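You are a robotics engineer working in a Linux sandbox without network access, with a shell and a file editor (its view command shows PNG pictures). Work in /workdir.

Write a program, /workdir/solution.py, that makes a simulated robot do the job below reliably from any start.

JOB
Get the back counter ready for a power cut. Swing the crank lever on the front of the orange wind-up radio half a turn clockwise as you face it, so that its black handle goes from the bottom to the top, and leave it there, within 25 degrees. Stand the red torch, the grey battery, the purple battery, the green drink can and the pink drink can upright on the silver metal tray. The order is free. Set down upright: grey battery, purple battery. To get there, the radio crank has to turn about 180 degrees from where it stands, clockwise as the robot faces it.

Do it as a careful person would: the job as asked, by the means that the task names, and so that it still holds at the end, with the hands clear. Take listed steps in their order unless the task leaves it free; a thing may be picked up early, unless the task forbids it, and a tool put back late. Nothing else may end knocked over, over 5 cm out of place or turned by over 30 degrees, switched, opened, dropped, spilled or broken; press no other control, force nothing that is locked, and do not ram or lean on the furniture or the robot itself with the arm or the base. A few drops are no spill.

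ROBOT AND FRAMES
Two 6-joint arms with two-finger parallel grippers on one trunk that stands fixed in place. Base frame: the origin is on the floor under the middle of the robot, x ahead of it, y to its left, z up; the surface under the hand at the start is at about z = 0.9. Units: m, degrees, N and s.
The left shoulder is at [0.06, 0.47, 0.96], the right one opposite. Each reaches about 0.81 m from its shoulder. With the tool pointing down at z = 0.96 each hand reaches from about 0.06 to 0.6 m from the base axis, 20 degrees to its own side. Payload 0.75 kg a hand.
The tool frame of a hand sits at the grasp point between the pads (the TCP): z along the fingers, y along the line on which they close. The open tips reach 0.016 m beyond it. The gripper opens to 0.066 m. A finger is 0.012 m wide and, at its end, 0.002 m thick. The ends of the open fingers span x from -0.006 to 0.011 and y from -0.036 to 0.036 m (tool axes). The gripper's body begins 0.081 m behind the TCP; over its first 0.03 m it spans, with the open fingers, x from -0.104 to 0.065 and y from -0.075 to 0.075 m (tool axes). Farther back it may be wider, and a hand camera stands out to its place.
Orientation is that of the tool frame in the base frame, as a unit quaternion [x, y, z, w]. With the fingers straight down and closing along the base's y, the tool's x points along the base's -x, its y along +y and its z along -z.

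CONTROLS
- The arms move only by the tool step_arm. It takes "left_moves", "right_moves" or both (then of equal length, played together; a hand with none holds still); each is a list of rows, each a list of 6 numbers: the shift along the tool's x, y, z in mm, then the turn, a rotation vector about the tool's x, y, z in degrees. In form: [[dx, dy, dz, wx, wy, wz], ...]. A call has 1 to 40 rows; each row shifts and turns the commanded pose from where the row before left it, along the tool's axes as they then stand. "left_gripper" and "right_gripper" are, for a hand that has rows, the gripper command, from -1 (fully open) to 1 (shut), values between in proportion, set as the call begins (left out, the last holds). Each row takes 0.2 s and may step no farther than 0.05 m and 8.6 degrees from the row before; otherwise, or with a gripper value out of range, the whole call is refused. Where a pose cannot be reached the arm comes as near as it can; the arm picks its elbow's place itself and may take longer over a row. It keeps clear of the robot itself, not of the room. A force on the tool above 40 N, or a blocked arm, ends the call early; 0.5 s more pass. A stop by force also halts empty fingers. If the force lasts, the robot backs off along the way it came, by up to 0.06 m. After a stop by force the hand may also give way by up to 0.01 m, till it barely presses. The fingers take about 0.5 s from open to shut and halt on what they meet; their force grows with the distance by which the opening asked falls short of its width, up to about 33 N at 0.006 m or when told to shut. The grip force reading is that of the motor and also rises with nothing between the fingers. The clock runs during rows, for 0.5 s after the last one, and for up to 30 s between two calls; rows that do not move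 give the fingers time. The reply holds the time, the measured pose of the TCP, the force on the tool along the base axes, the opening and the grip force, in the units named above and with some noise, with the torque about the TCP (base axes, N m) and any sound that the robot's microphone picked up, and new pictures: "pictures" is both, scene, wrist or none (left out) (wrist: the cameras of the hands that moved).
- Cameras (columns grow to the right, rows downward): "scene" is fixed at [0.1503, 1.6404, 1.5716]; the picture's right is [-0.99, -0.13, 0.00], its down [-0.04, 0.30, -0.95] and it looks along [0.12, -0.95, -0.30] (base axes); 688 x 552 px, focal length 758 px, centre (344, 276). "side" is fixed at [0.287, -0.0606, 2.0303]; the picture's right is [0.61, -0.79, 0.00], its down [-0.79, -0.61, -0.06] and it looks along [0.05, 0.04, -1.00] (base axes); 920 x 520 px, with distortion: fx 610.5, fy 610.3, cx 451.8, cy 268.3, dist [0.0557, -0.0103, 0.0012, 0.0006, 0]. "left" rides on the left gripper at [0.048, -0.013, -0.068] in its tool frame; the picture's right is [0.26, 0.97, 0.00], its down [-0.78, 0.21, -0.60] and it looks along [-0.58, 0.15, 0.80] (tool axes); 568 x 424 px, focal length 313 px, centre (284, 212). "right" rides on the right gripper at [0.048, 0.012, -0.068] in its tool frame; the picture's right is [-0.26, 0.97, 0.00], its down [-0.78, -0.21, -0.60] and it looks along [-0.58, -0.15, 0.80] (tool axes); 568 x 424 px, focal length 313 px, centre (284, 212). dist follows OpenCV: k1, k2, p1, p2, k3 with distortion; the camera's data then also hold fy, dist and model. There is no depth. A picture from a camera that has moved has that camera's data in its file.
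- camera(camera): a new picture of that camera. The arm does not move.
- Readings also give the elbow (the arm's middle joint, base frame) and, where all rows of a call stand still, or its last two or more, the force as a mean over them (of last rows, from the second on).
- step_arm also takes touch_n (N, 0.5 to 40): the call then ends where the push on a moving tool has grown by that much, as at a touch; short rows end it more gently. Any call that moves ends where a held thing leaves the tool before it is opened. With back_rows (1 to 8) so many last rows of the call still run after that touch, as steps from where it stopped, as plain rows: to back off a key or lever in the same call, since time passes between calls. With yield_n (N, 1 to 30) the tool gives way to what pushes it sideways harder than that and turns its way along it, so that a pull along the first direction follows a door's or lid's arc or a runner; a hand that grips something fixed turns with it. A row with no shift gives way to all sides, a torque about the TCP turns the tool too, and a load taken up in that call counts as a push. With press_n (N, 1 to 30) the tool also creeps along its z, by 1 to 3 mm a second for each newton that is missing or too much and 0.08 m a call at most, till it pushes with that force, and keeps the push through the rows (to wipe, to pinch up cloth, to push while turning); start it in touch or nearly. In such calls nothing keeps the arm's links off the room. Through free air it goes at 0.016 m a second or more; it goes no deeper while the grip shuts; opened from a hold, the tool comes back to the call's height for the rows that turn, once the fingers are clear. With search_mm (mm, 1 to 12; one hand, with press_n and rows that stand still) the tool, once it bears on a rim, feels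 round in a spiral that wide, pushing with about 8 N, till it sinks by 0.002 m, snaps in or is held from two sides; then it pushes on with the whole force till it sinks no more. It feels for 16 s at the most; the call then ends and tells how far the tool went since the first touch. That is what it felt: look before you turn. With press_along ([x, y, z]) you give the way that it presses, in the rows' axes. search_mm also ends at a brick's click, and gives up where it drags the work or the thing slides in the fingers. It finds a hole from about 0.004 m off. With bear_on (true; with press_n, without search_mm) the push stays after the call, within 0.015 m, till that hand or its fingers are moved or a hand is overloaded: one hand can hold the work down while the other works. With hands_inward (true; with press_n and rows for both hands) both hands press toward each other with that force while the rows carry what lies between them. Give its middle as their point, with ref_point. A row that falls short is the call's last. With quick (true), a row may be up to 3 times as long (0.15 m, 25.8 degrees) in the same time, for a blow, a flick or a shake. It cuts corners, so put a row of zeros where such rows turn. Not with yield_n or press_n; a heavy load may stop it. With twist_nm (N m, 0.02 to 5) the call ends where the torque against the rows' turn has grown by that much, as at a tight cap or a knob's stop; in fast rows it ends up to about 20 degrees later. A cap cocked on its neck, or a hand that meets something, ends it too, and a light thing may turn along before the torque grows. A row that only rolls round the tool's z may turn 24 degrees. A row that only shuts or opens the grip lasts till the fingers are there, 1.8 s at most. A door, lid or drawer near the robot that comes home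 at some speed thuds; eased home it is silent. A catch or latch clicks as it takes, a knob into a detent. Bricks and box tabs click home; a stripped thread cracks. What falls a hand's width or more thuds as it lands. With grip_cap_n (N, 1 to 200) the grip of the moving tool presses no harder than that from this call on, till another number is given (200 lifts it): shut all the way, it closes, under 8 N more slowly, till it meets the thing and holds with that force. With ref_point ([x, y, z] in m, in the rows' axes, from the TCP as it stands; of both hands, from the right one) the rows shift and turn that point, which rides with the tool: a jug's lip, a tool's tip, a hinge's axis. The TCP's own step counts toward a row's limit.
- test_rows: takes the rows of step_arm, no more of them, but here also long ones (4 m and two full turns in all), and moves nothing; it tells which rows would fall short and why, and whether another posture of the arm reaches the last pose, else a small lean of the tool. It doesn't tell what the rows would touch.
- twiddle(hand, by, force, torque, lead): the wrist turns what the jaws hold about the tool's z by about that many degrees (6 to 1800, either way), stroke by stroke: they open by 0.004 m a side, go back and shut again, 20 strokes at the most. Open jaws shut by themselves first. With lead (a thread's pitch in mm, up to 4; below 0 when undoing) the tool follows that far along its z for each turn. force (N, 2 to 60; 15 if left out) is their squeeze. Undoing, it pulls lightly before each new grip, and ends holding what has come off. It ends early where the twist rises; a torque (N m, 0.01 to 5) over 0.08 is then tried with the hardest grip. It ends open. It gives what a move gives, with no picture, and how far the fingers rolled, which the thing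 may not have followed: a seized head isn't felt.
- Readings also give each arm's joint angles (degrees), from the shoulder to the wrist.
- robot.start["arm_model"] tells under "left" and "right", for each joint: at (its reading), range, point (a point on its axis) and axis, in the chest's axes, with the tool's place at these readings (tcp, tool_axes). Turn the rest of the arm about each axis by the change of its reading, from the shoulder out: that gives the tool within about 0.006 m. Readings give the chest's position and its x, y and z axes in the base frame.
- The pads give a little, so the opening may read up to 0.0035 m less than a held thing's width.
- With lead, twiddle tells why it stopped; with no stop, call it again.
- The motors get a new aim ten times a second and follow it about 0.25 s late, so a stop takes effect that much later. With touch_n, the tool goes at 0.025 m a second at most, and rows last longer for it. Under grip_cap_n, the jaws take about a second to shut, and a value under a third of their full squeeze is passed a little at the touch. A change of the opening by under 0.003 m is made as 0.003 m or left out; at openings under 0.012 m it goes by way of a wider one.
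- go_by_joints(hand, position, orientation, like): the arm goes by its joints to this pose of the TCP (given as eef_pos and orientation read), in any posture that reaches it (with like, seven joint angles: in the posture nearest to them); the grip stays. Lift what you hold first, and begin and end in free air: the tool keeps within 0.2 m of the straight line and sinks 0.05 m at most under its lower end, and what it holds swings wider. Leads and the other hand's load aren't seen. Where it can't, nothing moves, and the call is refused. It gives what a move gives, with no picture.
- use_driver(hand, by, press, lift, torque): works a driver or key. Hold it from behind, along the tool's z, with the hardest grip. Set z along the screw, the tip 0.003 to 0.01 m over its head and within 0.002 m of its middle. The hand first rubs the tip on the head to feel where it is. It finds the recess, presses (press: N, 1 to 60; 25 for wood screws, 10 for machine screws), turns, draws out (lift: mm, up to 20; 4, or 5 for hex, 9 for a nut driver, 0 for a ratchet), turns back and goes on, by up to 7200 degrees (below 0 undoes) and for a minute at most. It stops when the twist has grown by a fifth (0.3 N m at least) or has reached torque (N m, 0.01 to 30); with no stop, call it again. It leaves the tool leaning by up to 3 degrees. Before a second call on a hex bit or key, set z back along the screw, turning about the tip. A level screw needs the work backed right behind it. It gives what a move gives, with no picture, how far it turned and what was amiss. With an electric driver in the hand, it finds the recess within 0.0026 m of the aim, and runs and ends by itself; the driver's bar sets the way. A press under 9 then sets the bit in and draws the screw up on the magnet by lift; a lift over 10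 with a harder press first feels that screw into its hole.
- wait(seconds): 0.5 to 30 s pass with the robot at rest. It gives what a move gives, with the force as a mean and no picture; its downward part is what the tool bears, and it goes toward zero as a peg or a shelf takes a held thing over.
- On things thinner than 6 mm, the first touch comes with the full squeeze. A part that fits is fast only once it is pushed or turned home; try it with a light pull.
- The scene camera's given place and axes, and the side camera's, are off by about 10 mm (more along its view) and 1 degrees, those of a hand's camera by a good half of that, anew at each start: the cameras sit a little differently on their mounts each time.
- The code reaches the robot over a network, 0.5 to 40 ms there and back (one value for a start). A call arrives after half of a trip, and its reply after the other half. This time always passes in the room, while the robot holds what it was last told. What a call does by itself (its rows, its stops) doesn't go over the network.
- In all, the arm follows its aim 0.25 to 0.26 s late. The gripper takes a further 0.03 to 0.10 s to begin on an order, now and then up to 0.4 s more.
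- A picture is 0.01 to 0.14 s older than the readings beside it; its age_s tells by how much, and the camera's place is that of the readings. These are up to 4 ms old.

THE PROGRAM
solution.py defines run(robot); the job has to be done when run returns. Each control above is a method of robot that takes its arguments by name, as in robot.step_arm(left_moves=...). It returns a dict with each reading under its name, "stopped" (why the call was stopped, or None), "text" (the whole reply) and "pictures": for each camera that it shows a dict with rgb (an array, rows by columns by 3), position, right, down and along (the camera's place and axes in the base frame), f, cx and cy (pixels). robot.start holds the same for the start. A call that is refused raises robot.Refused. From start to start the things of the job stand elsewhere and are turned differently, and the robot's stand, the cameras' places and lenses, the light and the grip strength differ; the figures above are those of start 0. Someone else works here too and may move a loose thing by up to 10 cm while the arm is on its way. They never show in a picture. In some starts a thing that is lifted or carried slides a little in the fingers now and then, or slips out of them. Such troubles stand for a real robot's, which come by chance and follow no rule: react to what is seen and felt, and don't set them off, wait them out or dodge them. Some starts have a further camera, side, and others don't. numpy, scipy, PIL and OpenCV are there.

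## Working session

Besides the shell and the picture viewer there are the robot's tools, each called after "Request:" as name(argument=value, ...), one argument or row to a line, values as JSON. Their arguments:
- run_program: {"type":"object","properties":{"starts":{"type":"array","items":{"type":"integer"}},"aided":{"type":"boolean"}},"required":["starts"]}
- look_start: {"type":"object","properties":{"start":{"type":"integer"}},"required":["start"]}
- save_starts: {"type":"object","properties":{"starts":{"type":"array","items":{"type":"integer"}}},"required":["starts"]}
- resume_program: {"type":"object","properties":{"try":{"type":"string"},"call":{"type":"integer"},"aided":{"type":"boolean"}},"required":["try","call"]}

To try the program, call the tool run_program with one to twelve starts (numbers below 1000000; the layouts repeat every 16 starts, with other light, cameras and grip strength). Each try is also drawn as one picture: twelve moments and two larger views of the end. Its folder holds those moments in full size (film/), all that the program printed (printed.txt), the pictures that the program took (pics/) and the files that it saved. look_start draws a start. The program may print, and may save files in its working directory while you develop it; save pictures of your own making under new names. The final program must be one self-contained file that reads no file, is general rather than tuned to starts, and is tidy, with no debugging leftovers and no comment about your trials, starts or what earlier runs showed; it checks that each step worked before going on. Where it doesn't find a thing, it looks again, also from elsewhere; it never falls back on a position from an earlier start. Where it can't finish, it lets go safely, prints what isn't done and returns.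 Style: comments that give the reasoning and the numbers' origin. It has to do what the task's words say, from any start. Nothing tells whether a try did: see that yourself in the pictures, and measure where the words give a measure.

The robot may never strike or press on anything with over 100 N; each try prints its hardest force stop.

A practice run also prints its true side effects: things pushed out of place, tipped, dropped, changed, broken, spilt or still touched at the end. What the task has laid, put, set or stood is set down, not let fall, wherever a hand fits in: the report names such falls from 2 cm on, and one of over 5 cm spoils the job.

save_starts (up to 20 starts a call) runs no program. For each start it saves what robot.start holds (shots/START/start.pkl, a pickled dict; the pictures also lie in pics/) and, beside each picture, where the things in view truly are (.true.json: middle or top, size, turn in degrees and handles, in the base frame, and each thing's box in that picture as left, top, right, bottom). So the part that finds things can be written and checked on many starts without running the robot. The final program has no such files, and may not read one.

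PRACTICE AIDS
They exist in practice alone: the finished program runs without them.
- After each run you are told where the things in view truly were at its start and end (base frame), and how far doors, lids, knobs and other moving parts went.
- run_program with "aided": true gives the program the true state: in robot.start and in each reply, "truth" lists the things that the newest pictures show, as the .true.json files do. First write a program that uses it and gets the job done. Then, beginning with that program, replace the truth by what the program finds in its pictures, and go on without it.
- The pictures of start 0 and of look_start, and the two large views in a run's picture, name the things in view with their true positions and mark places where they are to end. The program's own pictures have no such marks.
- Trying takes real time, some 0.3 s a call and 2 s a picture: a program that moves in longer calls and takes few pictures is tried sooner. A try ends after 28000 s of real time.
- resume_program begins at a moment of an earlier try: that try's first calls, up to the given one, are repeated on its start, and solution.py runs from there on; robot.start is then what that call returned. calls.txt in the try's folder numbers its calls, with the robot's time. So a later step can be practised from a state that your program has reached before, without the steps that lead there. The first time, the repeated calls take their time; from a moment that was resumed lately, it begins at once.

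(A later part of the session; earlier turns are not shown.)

View /workdir/runs/032_start129/film.png

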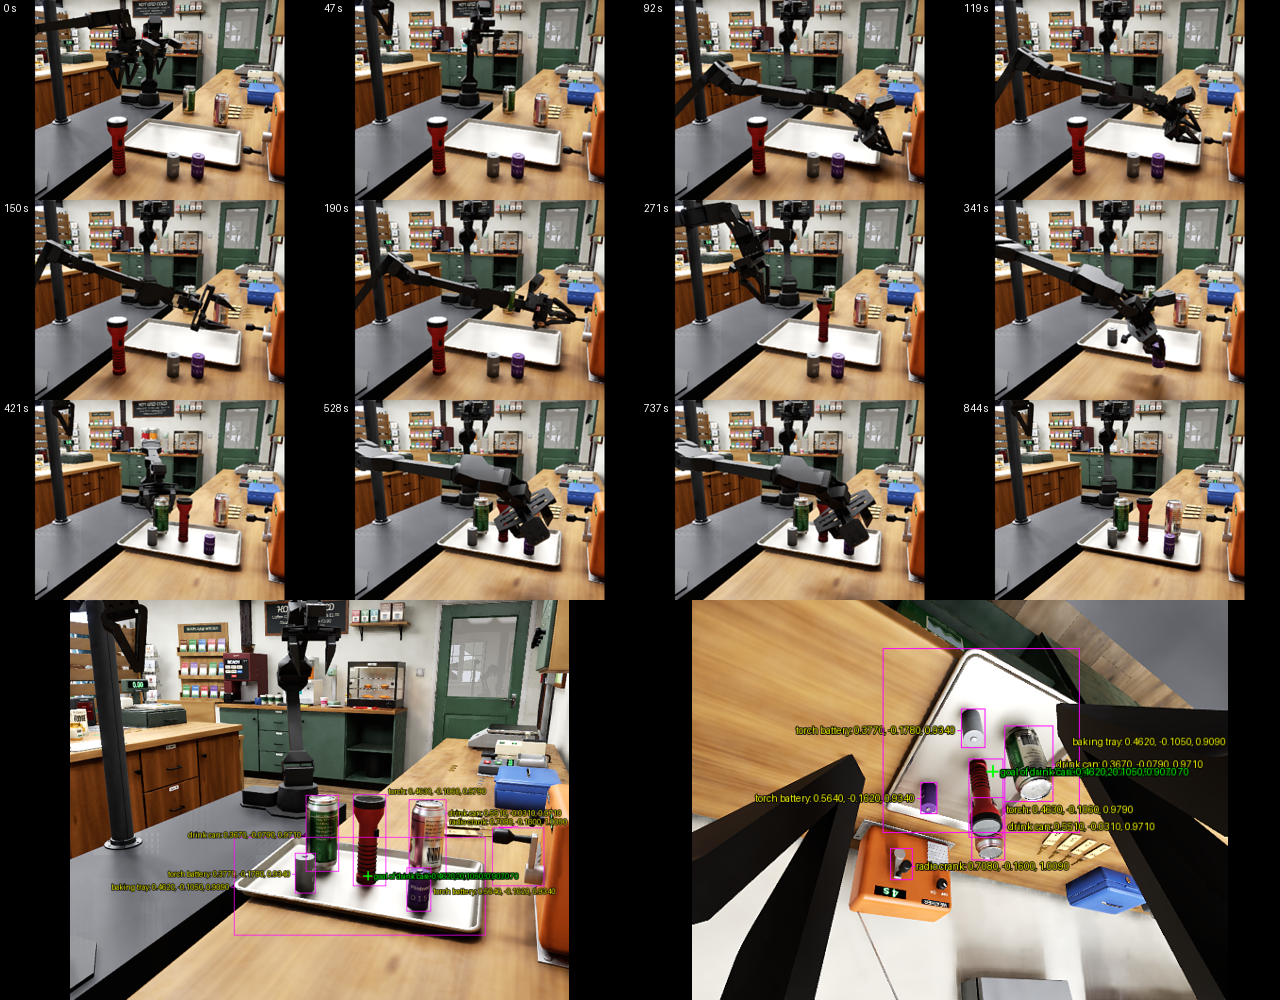

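```bash
cd /workdir && ls runs/032_start129/pics | grep png | tr '\n' ' '; echo; cut -c1-160 runs/032_start129/calls.txt | head -260
```

```text
000_left.png 000_right.png 000_scene.png 000_side.png 001_left.png 002_left.png 004_left.png 005_right.png 007_right.png 008_right.png 013_left.png 017_right.png 020_right.png 024_right.png 027_right.png 049_right.png 051_right.png 068_right.png 070_right.png 093_right.png 095_right.png 110_right.png 113_right.png 116_right.png 119_right.png 122_right.png 124_right.png 126_right.png 129_right.png 130_left.png 143_right.png 146_right.png 149_right.png 151_right.png 155_right.png 157_right.png 159_right.png 162_right.png 163_left.png 174_right.png 177_right.png 180_right.png 182_right.png 185_right.png 189_right.png 191_right.png 193_right.png 194_left.png 206_right.png 209_left.png 213_left.png 215_left.png 218_left.png 221_left.png 223_left.png 225_left.png 226_right.png 240_left.png 242_left.png 245_left.png 250_left.png 253_left.png 256_left.png 258_left.png 261_left.png 262_right.png 275_left.png 278_left.png 281_right.png 283_right.png 285_right.png 290_right.png 292_right.png 294_right.png 300_right.png 302_right.png 305_left.png 308_right.png 311_right.png 313_right.png 315_right.png 317_right.png 320_left.png 324_right.png 326_right.png 328_right.png 330_right.png 332_right.png 335_left.png 339_right.png 341_right.png 343_right.png 345_right.png 347_right.png 351_left.png 354_right.png 356_right.png 358_right.png 363_right.png 365_right.png 367_right.png 372_right.png 374_right.png 378_left.png 381_right.png 383_right.png 385_right.png 389_left.png 392_right.png 394_right.png 
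1 4.0 s step_arm
2 6.2 s step_arm
3 8.3 s step_arm
4 12.2 s step_arm
5 14.4 s step_arm
6 16.5 s step_arm
7 41.5 s step_arm
8 47.2 s step_arm
9 47.9 s step_arm
10 52.0 s step_arm
11 56.2 s step_arm
12 56.9 s step_arm
13 68.5 s step_arm
14 69.2 s step_arm
15 74.6 s step_arm
16 77.5 s step_arm
17 78.2 s step_arm
18 80.0 s step_arm
19 80.8 s step_arm
20 83.3 s step_arm
21 85.8 s step_arm
22 89.3 s step_arm
23 90.8 s step_arm
24 92.2 s step_arm
25 93.7 s step_arm
26 94.8 s step_arm
27 95.8 s step_arm
28 97.2 s step_arm
29 98.1 s step_arm
30 99.1 s step_arm
31 100.0 s step_arm
32 101.2 s step_arm
33 103.5 s step_arm
34 105.9 s step_arm
35 112.6 s step_arm
36 113.3 s step_arm
37 116.2 s step_arm
38 116.9 s step_arm
39 119.4 s step_arm
40 121.9 s step_arm
41 125.5 s step_arm
42 126.8 s step_arm
43 128.0 s step_arm
44 129.1 s step_arm
45 130.2 s step_arm
46 131.4 s step_arm
47 132.5 s step_arm
48 134.1 s step_arm
49 136.4 s step_arm
50 141.9 s step_arm
51 142.7 s step_arm
52 149.1 s step_arm
53 149.9 s step_arm
54 152.4 s step_arm
55 154.9 s step_arm
56 158.4 s step_arm
57 159.6 s step_arm
58 160.5 s step_arm
59 161.5 s step_arm
60 162.5 s step_arm
61 163.4 s step_arm
62 164.4 s step_arm
63 165.3 s step_arm
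64 166.3 s step_arm
65 167.2 s step_arm
66 168.7 s step_arm
67 169.7 s step_arm
68 170.8 s step_arm
69 172.3 s step_arm
70 174.7 s step_arm
71 179.4 s step_arm
72 180.1 s step_arm
73 184.6 s step_arm
74 185.4 s step_arm
75 187.7 s step_arm
76 190.2 s step_arm
77 193.6 s step_arm
78 195.1 s step_arm
79 196.2 s step_arm
80 197.7 s step_arm
81 198.6 s step_arm
82 199.8 s step_arm
83 200.9 s step_arm
84 202.4 s step_arm
85 204.8 s step_arm
86 207.9 s step_arm
87 208.7 s step_arm
88 215.6 s step_arm
89 216.3 s step_arm
90 221.0 s step_arm
91 223.3 s step_arm
92 224.0 s step_arm
93 228.0 s step_arm
94 228.8 s step_arm
95 231.5 s step_arm
96 233.6 s step_arm
97 234.4 s step_arm
98 236.1 s step_arm
99 236.9 s step_arm
100 239.6 s step_arm
101 240.3 s step_arm
102 247.3 s step_arm
103 248.0 s step_arm
104 248.8 s step_arm
105 250.2 s step_arm
106 251.1 s step_arm
107 252.1 s step_arm
108 253.0 s step_arm
109 253.9 s step_arm
110 254.9 s step_arm
111 255.8 s step_arm
112 258.2 s step_arm
113 260.1 s step_arm
114 261.5 s step_arm
115 263.6 s step_arm
116 264.4 s step_arm
117 271.0 s step_arm
118 271.7 s step_arm
119 275.6 s step_arm
120 278.1 s step_arm
121 278.8 s step_arm
122 281.8 s step_arm
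123 282.5 s step_arm
124 285.3 s step_arm
125 287.4 s step_arm
126 288.2 s step_arm
127 289.9 s step_arm
128 290.7 s step_arm
129 293.8 s step_arm
130 294.6 s step_arm
131 300.7 s step_arm
132 301.4 s step_arm
133 302.2 s step_arm
134 303.8 s step_arm
135 304.8 s step_arm
136 305.7 s step_arm
137 306.6 s step_arm
138 307.6 s step_arm
139 308.5 s step_arm
140 310.5 s step_arm
141 312.4 s step_arm
142 313.6 s step_arm
143 315.3 s step_arm
144 316.0 s step_arm
145 323.0 s step_arm
146 323.8 s step_arm
147 326.4 s step_arm
148 328.9 s step_arm
149 329.7 s step_arm
150 332.4 s step_arm
151 333.1 s step_arm
152 335.9 s step_arm
153 338.1 s step_arm
154 338.8 s step_arm
155 340.6 s step_arm
156 341.5 s step_arm
157 342.3 s step_arm
158 344.6 s step_arm
159 345.3 s step_arm
160 350.4 s step_arm
161 351.2 s step_arm
162 352.0 s step_arm
163 353.4 s step_arm
164 354.3 s step_arm
165 355.3 s step_arm
166 356.2 s step_arm
167 357.1 s step_arm
168 358.1 s step_arm
169 360.4 s step_arm
170 362.4 s step_arm
171 363.7 s step_arm
172 365.5 s step_arm
173 366.2 s step_arm
174 374.1 s step_arm
175 378.8 s step_arm
176 379.6 s step_arm
177 383.1 s step_arm
178 386.2 s step_arm
179 386.9 s step_arm
180 390.9 s step_arm
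181 391.6 s step_arm
182 395.1 s step_arm
183 397.3 s step_arm
184 398.0 s step_arm
185 399.8 s step_arm
186 400.5 s step_arm
187 404.6 s step_arm
188 405.4 s step_arm
189 410.3 s step_arm
190 411.0 s step_arm
191 411.8 s step_arm
192 413.2 s step_arm
193 414.2 s step_arm
194 415.1 s step_arm
195 416.0 s step_arm
196 417.0 s step_arm
197 417.9 s step_arm
198 418.9 s step_arm
199 419.8 s step_arm
200 421.3 s step_arm
201 423.9 s step_arm
202 425.2 s step_arm
203 426.9 s step_arm
204 427.7 s step_arm
205 435.1 s step_arm
206 435.8 s step_arm
207 439.0 s step_arm
208 443.3 s step_arm
209 444.1 s step_arm
210 449.6 s step_arm
211 450.5 s step_arm
212 451.5 s step_arm
213 452.2 s step_arm
214 455.8 s step_arm
215 457.9 s step_arm
216 458.6 s step_arm
217 460.4 s step_arm
218 461.6 s step_arm
219 462.3 s step_arm
220 464.0 s step_arm
221 464.8 s step_arm
222 468.7 s step_arm
223 469.5 s step_arm
224 470.2 s step_arm
225 471.7 s step_arm
226 472.6 s step_arm
227 473.6 s step_arm
228 474.5 s step_arm
229 475.4 s step_arm
230 476.4 s step_arm
231 477.3 s step_arm
232 478.3 s step_arm
233 479.8 s step_arm
234 482.5 s step_arm
235 484.1 s step_arm
236 486.6 s step_arm
237 487.4 s step_arm
238 493.5 s step_arm
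239 494.2 s step_arm
240 498.1 s step_arm
241 502.2 s step_arm
242 503.0 s step_arm
243 511.5 s step_arm
244 512.2 s step_arm
245 515.5 s step_arm
246 516.2 s step_arm
247 519.4 s step_arm
248 528.1 s step_arm
249 530.6 s step_arm
250 531.4 s step_arm
251 534.5 s step_arm
252 535.3 s step_arm
253 541.0 s step_arm
254 541.8 s step_arm
255 545.5 s step_arm
256 548.9 s step_arm
257 557.6 s step_arm
258 560.7 s step_arm
259 561.5 s step_arm
260 566.1 s step_arm
```

```bash
cd /workdir && python - <<'E'
import cv2,numpy as np,glob
names="278_left 281_right 283_right 285_right 290_right 292_right 294_right 300_right 302_right 305_left 308_right 311_right".split()
ims=[]
for n in names:
    im=cv2.imread(f'runs/032_start129/pics/{n}.png'); im=cv2.resize(im,(480,358)); cv2.putText(im,n,(5,20),0,0.7,(0,255,0),2); ims.append(im)
cv2.imwrite('view/a.png',np.vstack([np.hstack(ims[i:i+4]) for i in range(0,12,4)]))
E
cat src/20_view.py; cat tools/build.sh; cat dev/v2.py; ls dev tools
```

```text
# ---------------------------------------------------------------- pictures

DIRECTIONS = 12     # edge directions that are told apart
TILT_NOISE = 0.022  # radians by which the tilt that one picture shows differs from the hand's usual one


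def log_colours(rgb, blur):
    """Log brightness, log red/green and log green/blue. The ratios hardly change with the light;
    the 14 keeps the grain of dark pixels out of them."""
    x = np.log(cv2.GaussianBlur(rgb.astype(np.float32), (0, 0), blur) + 14)
    return x.mean(2), x[..., 0] - x[..., 1], x[..., 1] - x[..., 2]


def colour_maps(rgb):
    """How much each pixel is of each colour, 0 to 1. The limits lie between the ratios that the
    paints show: wood (0.3, 0.45), radio (0.63, 0.8), torch (1.25, 0.1), purple cell (0.55, -0.7),
    bare metal and grey (0.05, 0.05), pink can (0.65, 0.15; 0.27, -0.14 where it mirrors the ceiling)."""
    light, rg, gb = log_colours(rgb, 1.2)
    lit = ramp(light, 3.6, 4.0)
    grey = ramp(np.hypot(rg - 0.04, 1.3 * (gb - 0.04)), 0.3, 0.17) * lit
    return {
        "grey": grey,
        "dark grey": grey * ramp(light - np.percentile(light, 80), -0.15, -0.35),
        "red": ramp(rg, 0.7, 0.9) * ramp(gb, 0.65, 0.45),
        "pink": ramp(rg, 0.38, 0.5) * ramp(rg, 1.0, 0.85) * ramp(rg - gb, 0.03, 0.2) * ramp(gb, -0.3, -0.15),
        "pale pink": ramp(rg, 0.1, 0.2) * ramp(rg, 0.65, 0.5) * ramp(gb, 0.02, -0.06) * ramp(gb, -0.5, -0.35),
        "green": ramp(0.35 * gb - rg, 0.0, 0.15) * ramp(gb, 0.1, 0.25),
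        "purple": ramp(gb, -0.05, -0.3) * ramp(rg, 0.0, 0.15),
        "orange": ramp(rg, 0.42, 0.52) * ramp(gb, 0.52, 0.66),
        "blue": ramp(rg, -0.1, -0.25) * ramp(gb, -0.15, -0.3),
        "black": ramp(light, 4.4, 4.0) * ramp(np.hypot(rg, gb), 0.55, 0.35),
    }


def edge_maps(rgb):
    """One map for each direction, near 1 on the ridge of an edge that runs that way: a set with
    narrow ridges, and one with wide ridges for rough searches."""
    x = cv2.GaussianBlur(rgb.astype(np.float32), (0, 0), 0.9)
    light = x.mean(2)
    layers = np.dstack([light, 1.5 * cv2.GaussianBlur(np.diff(x, axis=2), (0, 0), 0.9)])
    ambient = 8 * (cv2.GaussianBlur(light, (0, 0), 4)[..., None] + 14)     # 8 is Sobel's gain
    gx = cv2.Sobel(layers, cv2.CV_32F, 1, 0) / ambient
    gy = cv2.Sobel(layers, cv2.CV_32F, 0, 1) / ambient
    xx, yy, xy = (gx * gx).sum(2), (gy * gy).sum(2), (gx * gy).sum(2)
    energy = xx + yy + 1e-9
    # A slope of 3 % a pixel counts half: more than the wood's grain, less than any outline.
    ridge = (energy / cv2.dilate(energy, np.ones((3, 3), np.uint8))) ** 2 * energy / (energy + 0.03 ** 2)
    narrow, wide = np.empty((2, DIRECTIONS, *light.shape), np.float16)
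    for k, angle in enumerate(np.linspace(0, 2 * np.pi, DIRECTIONS, endpoint=False, dtype=np.float32)):
        thin = ridge * np.clip(((xx - yy) * np.cos(angle) + 2 * xy * np.sin(angle)) / energy, 0, 1) ** 4
        thick = cv2.dilate(thin, cv2.getStructuringElement(cv2.MORPH_ELLIPSE, (5, 5)))
        narrow[k] = 1.4 * cv2.GaussianBlur(thin, (0, 0), 0.7)
        # Lettering is edge all over once widened, so half of the neighbourhood's mean is taken off.
        wide[k] = 1.3 * cv2.GaussianBlur(thick, (0, 0), 1.5) - 0.65 * cv2.blur(thick, (19, 19))
    return narrow, wide


def finger_outlines(width):
    """Corners of each finger as its hand's camera sees it (tool frame): the outer edge, the tip
    and the inner edge. Triangulated from pictures at several openings."""
    corners = np.array([[0.0147, 0.0206, -0.0285], [0.0055, 0.0015, 0.016],
                        [-0.0043, 0.0, 0.016], [-0.0195, 0.004, -0.0285]]) + [0, width / 2, 0]
    return corners, corners * [1, -1, 1]


class Bias:
    """How a hand truly stands against its readings. The TCP itself is read well, but each wrist joint
    is off by a few degrees. That is learnt, by least squares, from how the upright things and the
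    square radio appear."""

    def __init__(self, hand):
        self.hand, self.mount = hand, np.zeros(3)       # the camera's shift from its given place
        self.weights, self.evidence = np.diag(np.radians([2.5, 1.8, 4.0]) ** -2), np.zeros(3)

    def tilt(self, tcp, axes):
        """The rotation vector from the axes as read to the true ones, and how far that may be off."""
        joints, spread = wrist_joints(self.hand, tcp, axes), np.linalg.inv(self.weights)
        return joints @ spread @ self.evidence, np.sqrt(np.trace(joints @ spread @ joints.T) / 3 + TILT_NOISE ** 2)

    def learn(self, view, tilt):
        """Take in the tilt that a view had left; an upright thing tells only its x and y."""
        rows = wrist_joints(self.hand, view.tcp, view.tool)[:len(tilt)]
        self.weights += rows.T @ rows / TILT_NOISE ** 2
        self.evidence += rows.T @ (view.tilt[:len(tilt)] + tilt) / TILT_NOISE ** 2


class View:
    """A picture of a hand's camera, made ready for matching models against it."""

    def __init__(self, picture, pose, width, bias):
        self.picture, self.bias, (self.tcp, self.tool) = picture, bias, pose
        self.rgb, self.focal, self.centre = picture["rgb"], picture["f"], np.array([picture["cx"], picture["cy"]])
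        self.colours = {name: np.float16(shade) for name, shade in colour_maps(self.rgb).items()}
        self.align()
        free = np.zeros(self.rgb.shape[:2], np.uint8)
        free[1:-1, 1:-1] = 1
        for corners in finger_outlines(width):
            a, b, c, d = self.project(self.tcp + corners @ (turn(self.tilt) @ self.tool).T)
            cv2.fillPoly(free, [np.int32([b + 6 * (a - b), b, c, c + 6 * (d - c)])], 0)
        self.free = cv2.erode(free, np.ones((7, 7), np.uint8))

    def align(self):
        """Place the camera by what is known of its hand's bias now."""
        self.tilt, self.doubt = self.bias.tilt(self.tcp, self.tool)
        self.axes = turn(self.tilt) @ np.array([self.picture[name] for name in ("right", "down", "along")]).T
        self.eye = self.tcp + turn(self.tilt) @ (self.picture["position"] - self.tcp + self.tool @ self.bias.mount)
        return self

    def without(self, patches):
        """The same view with some patches, and the black of an arm, counted as out of sight."""
        view = copy(self)
        view.free = self.free * (cv2.dilate(np.float32(self.colours["black"]), np.ones((5, 5), np.uint8)) < 0.5)
        for patch in patches:
            cv2.fillConvexPoly(view.free, patch, 0)
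        return view

    def project(self, points):
        local = (points - self.eye) @ self.axes
        return local[..., :2] / np.maximum(local[..., 2:], 0.002) * self.focal + self.centre

    def index(self, pixels):
        rows, columns = self.free.shape
        return (np.clip(pixels[..., 1], 0, rows - 1).astype(int),
                np.clip(pixels[..., 0], 0, columns - 1).astype(int))

    def shows(self, point):
        return (abs(self.project(point) - self.centre) < self.centre).all()

    @lru_cache(maxsize=1)       # they take 15 MB, so only those of the picture in use are kept
    def edges(self):
        """Edge maps of the picture in its full size, halved, and halved again."""
        return [edge_maps(cv2.resize(self.rgb, None, fx=scale, fy=scale, interpolation=cv2.INTER_AREA))
                for scale in (1, 0.5, 0.25)]

    def edge_match(self, points, tangents, weights, shrink, wide):
        """(share of an outline that lies on edges, share of it that is in sight)."""
        pixels = self.project(points)
        along = self.project(points + 0.01 * tangents) - pixels
        weights = weights * np.sqrt(np.hypot(along[..., 0], along[..., 1]))
        direction = np.round(np.arctan2(along[..., 0], -along[..., 1]) * DIRECTIONS / np.pi).astype(int)
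        i, j = self.index(pixels)
        seen = weights * self.free[i, j] / (weights.sum(-1, keepdims=True) + 1e-9)
        found = self.edges()[shrink][wide][direction % DIRECTIONS, i >> shrink, j >> shrink]
        return (seen * found).sum(-1), seen.sum(-1)

    def colour_match(self, colour, points, weights=1.0):
        """(share of the points that show a colour, share of them that is in sight)."""
        i, j = self.index(self.project(points))
        weights = np.broadcast_to(weights, i.shape)
        seen = weights * self.free[i, j] / (weights.sum(-1, keepdims=True) + 1e-9)
        return (seen * self.colours[colour][i, j]).sum(-1), seen.sum(-1)


def fit_mount(hand, pictures, pose):
    """How far the camera sits from its given place (tool frame), told by where the black fingers
    show. Several pictures are merged, so that the ground behind the fingers is bright all round."""
    merged = dict(pictures[-1], rgb=np.percentile([p["rgb"] for p in pictures], 75, axis=0))
    view = View(merged, pose, OPEN, Bias(hand))
    dark = (1 / (1 + (merged["rgb"].max(2) / 100) ** 6)).astype(np.float32)
    points, normals = [], []
    for side, (a, b, c, d) in zip((-1, 1), finger_outlines(OPEN)):
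        for start, end, count in ((b + 0.6 * (a - b), b, 20), (b, c, 10), (c, c + 0.8 * (d - c), 20)):
            line = view.tcp + np.linspace(start, end, count) @ view.tool.T
            du, dv = unit(view.project(line[-1]) - view.project(line[0]))
            points += list(line)
            normals += [[side * dv, -side * du]] * count
    points, normals, mount = np.array(points), np.array(normals), np.zeros(3)
    for blur, spread in ((12, 0.006), (4, 0.002), (1.5, 0.0006)):
        soft = cv2.GaussianBlur(dark, (0, 0), blur)

        def contrast(mounts):
            pixels = view.project(points - (mounts @ view.tool.T)[:, None])
            return (soft[view.index(pixels - blur * normals)] - soft[view.index(pixels + blur * normals)]).mean(1)

        quality, mount = maximise(contrast, mount, [spread] * 3, 8)
    return quality, mount

#!/bin/bash
cd /workdir
if [ "$1" = final ]; then cat src/[0-9]*.py > solution.py; else cat src/[0-9]*.py dev/hook.py > solution.py; fi
python -m py_compile solution.py && wc -l solution.py
from route import *
ims=[]
for a in sys.argv[1:]:
    run,i,name=a.split(':'); i=int(i); name=[n for n in LOOKS if n.startswith(name)][0]
    L=load(run); B=biases(run,L); h=[x for x in HANDS if x in L[i-1][2]['pictures']][0]; v=view_of(L,i,h,B[h]); im=v.rgb.copy()
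    tr=[l for l in open(rdir(run)+'/trace.txt') if ' see '+name in l and int(l[1:l.index(']')])<i][-1]
    old=at_height(np.array(re.search(r'at \((.*?)\)',tr).group(1).split(),float)/1000,TOP)
    s=LOOKS[name][0]; txt=[]
    for c,col in [(fit_thing(v,name,old,UP,.015),(0,255,0))]+[(fit_thing(v,name,*x),(0,255,255)) for x in standing_seeds(v,name)]:
        print(a,'%.2f e %.2f c %.2f seen %.2f'%(c.score,c.edges,c.colour,c.seen),c.enough,(1000*(c.place-old)[:2]).round(),'rise %.0f'%(1000*c.rise),np.degrees(c.axis[:2]).round(1),'shows',v.shows(at_height(old,.2*TOP+.8*(TOP+s.height))))
        if c.score>.5 or col[2]==0: cv2.polylines(im,[np.int32(c.hull)],True,col,1)
    ims.append(im)
cv2.imwrite('/workdir/view/a.png',mont(ims,3,1)[...,::-1])
dev:
a.txt
b.txt
base.py
chk.py
colours.pkl
data.py
det0.pkl
det1.pkl
e1.py
e10.py
e2.py
e3.py
e4.py
e9.npy
e9.py
f1.py
f2.py
fits.pkl
g1.py
g2.py
g3.py
g4.py
g5.py
h1.py
h2.py
h3.py
hook.py
jl.pkl
js.py
js2.py
js3.py
js4.py
js5.py
js6.py
js7.py
k1.py
k2.py
k3.py
l1.py
layouts.pkl
lib.py
mem.py
mem0.py
mem2.py
mounts.pkl
mounts3.pkl
p0.py
p1.py
p2.py
p3.py
p4.py
p5.py
p6.py
r2.py
r3.py
r4.py
r5.py
r6.py
radio.pkl
route.py
sightA.pkl
sightB.pkl
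slides.py
survey.pkl
t1.py
t10.py
t11.py
t2.py
t3.py
t4.py
t5.py
t6.py
t7.py
t8.py
t9.py
t_ik.py
v1.py
v10.py
v2.py
v3.py
v4.py
v5.py
v6.py
v7.py
v8.py
v9.py
vis0.py
viz.py
w1.py

tools:
build.sh
cr.sh
cr2.py
drops.py
ed.py
exp.sh
mont.py
show.py
truth.py
truthlog.py
watch.sh
```

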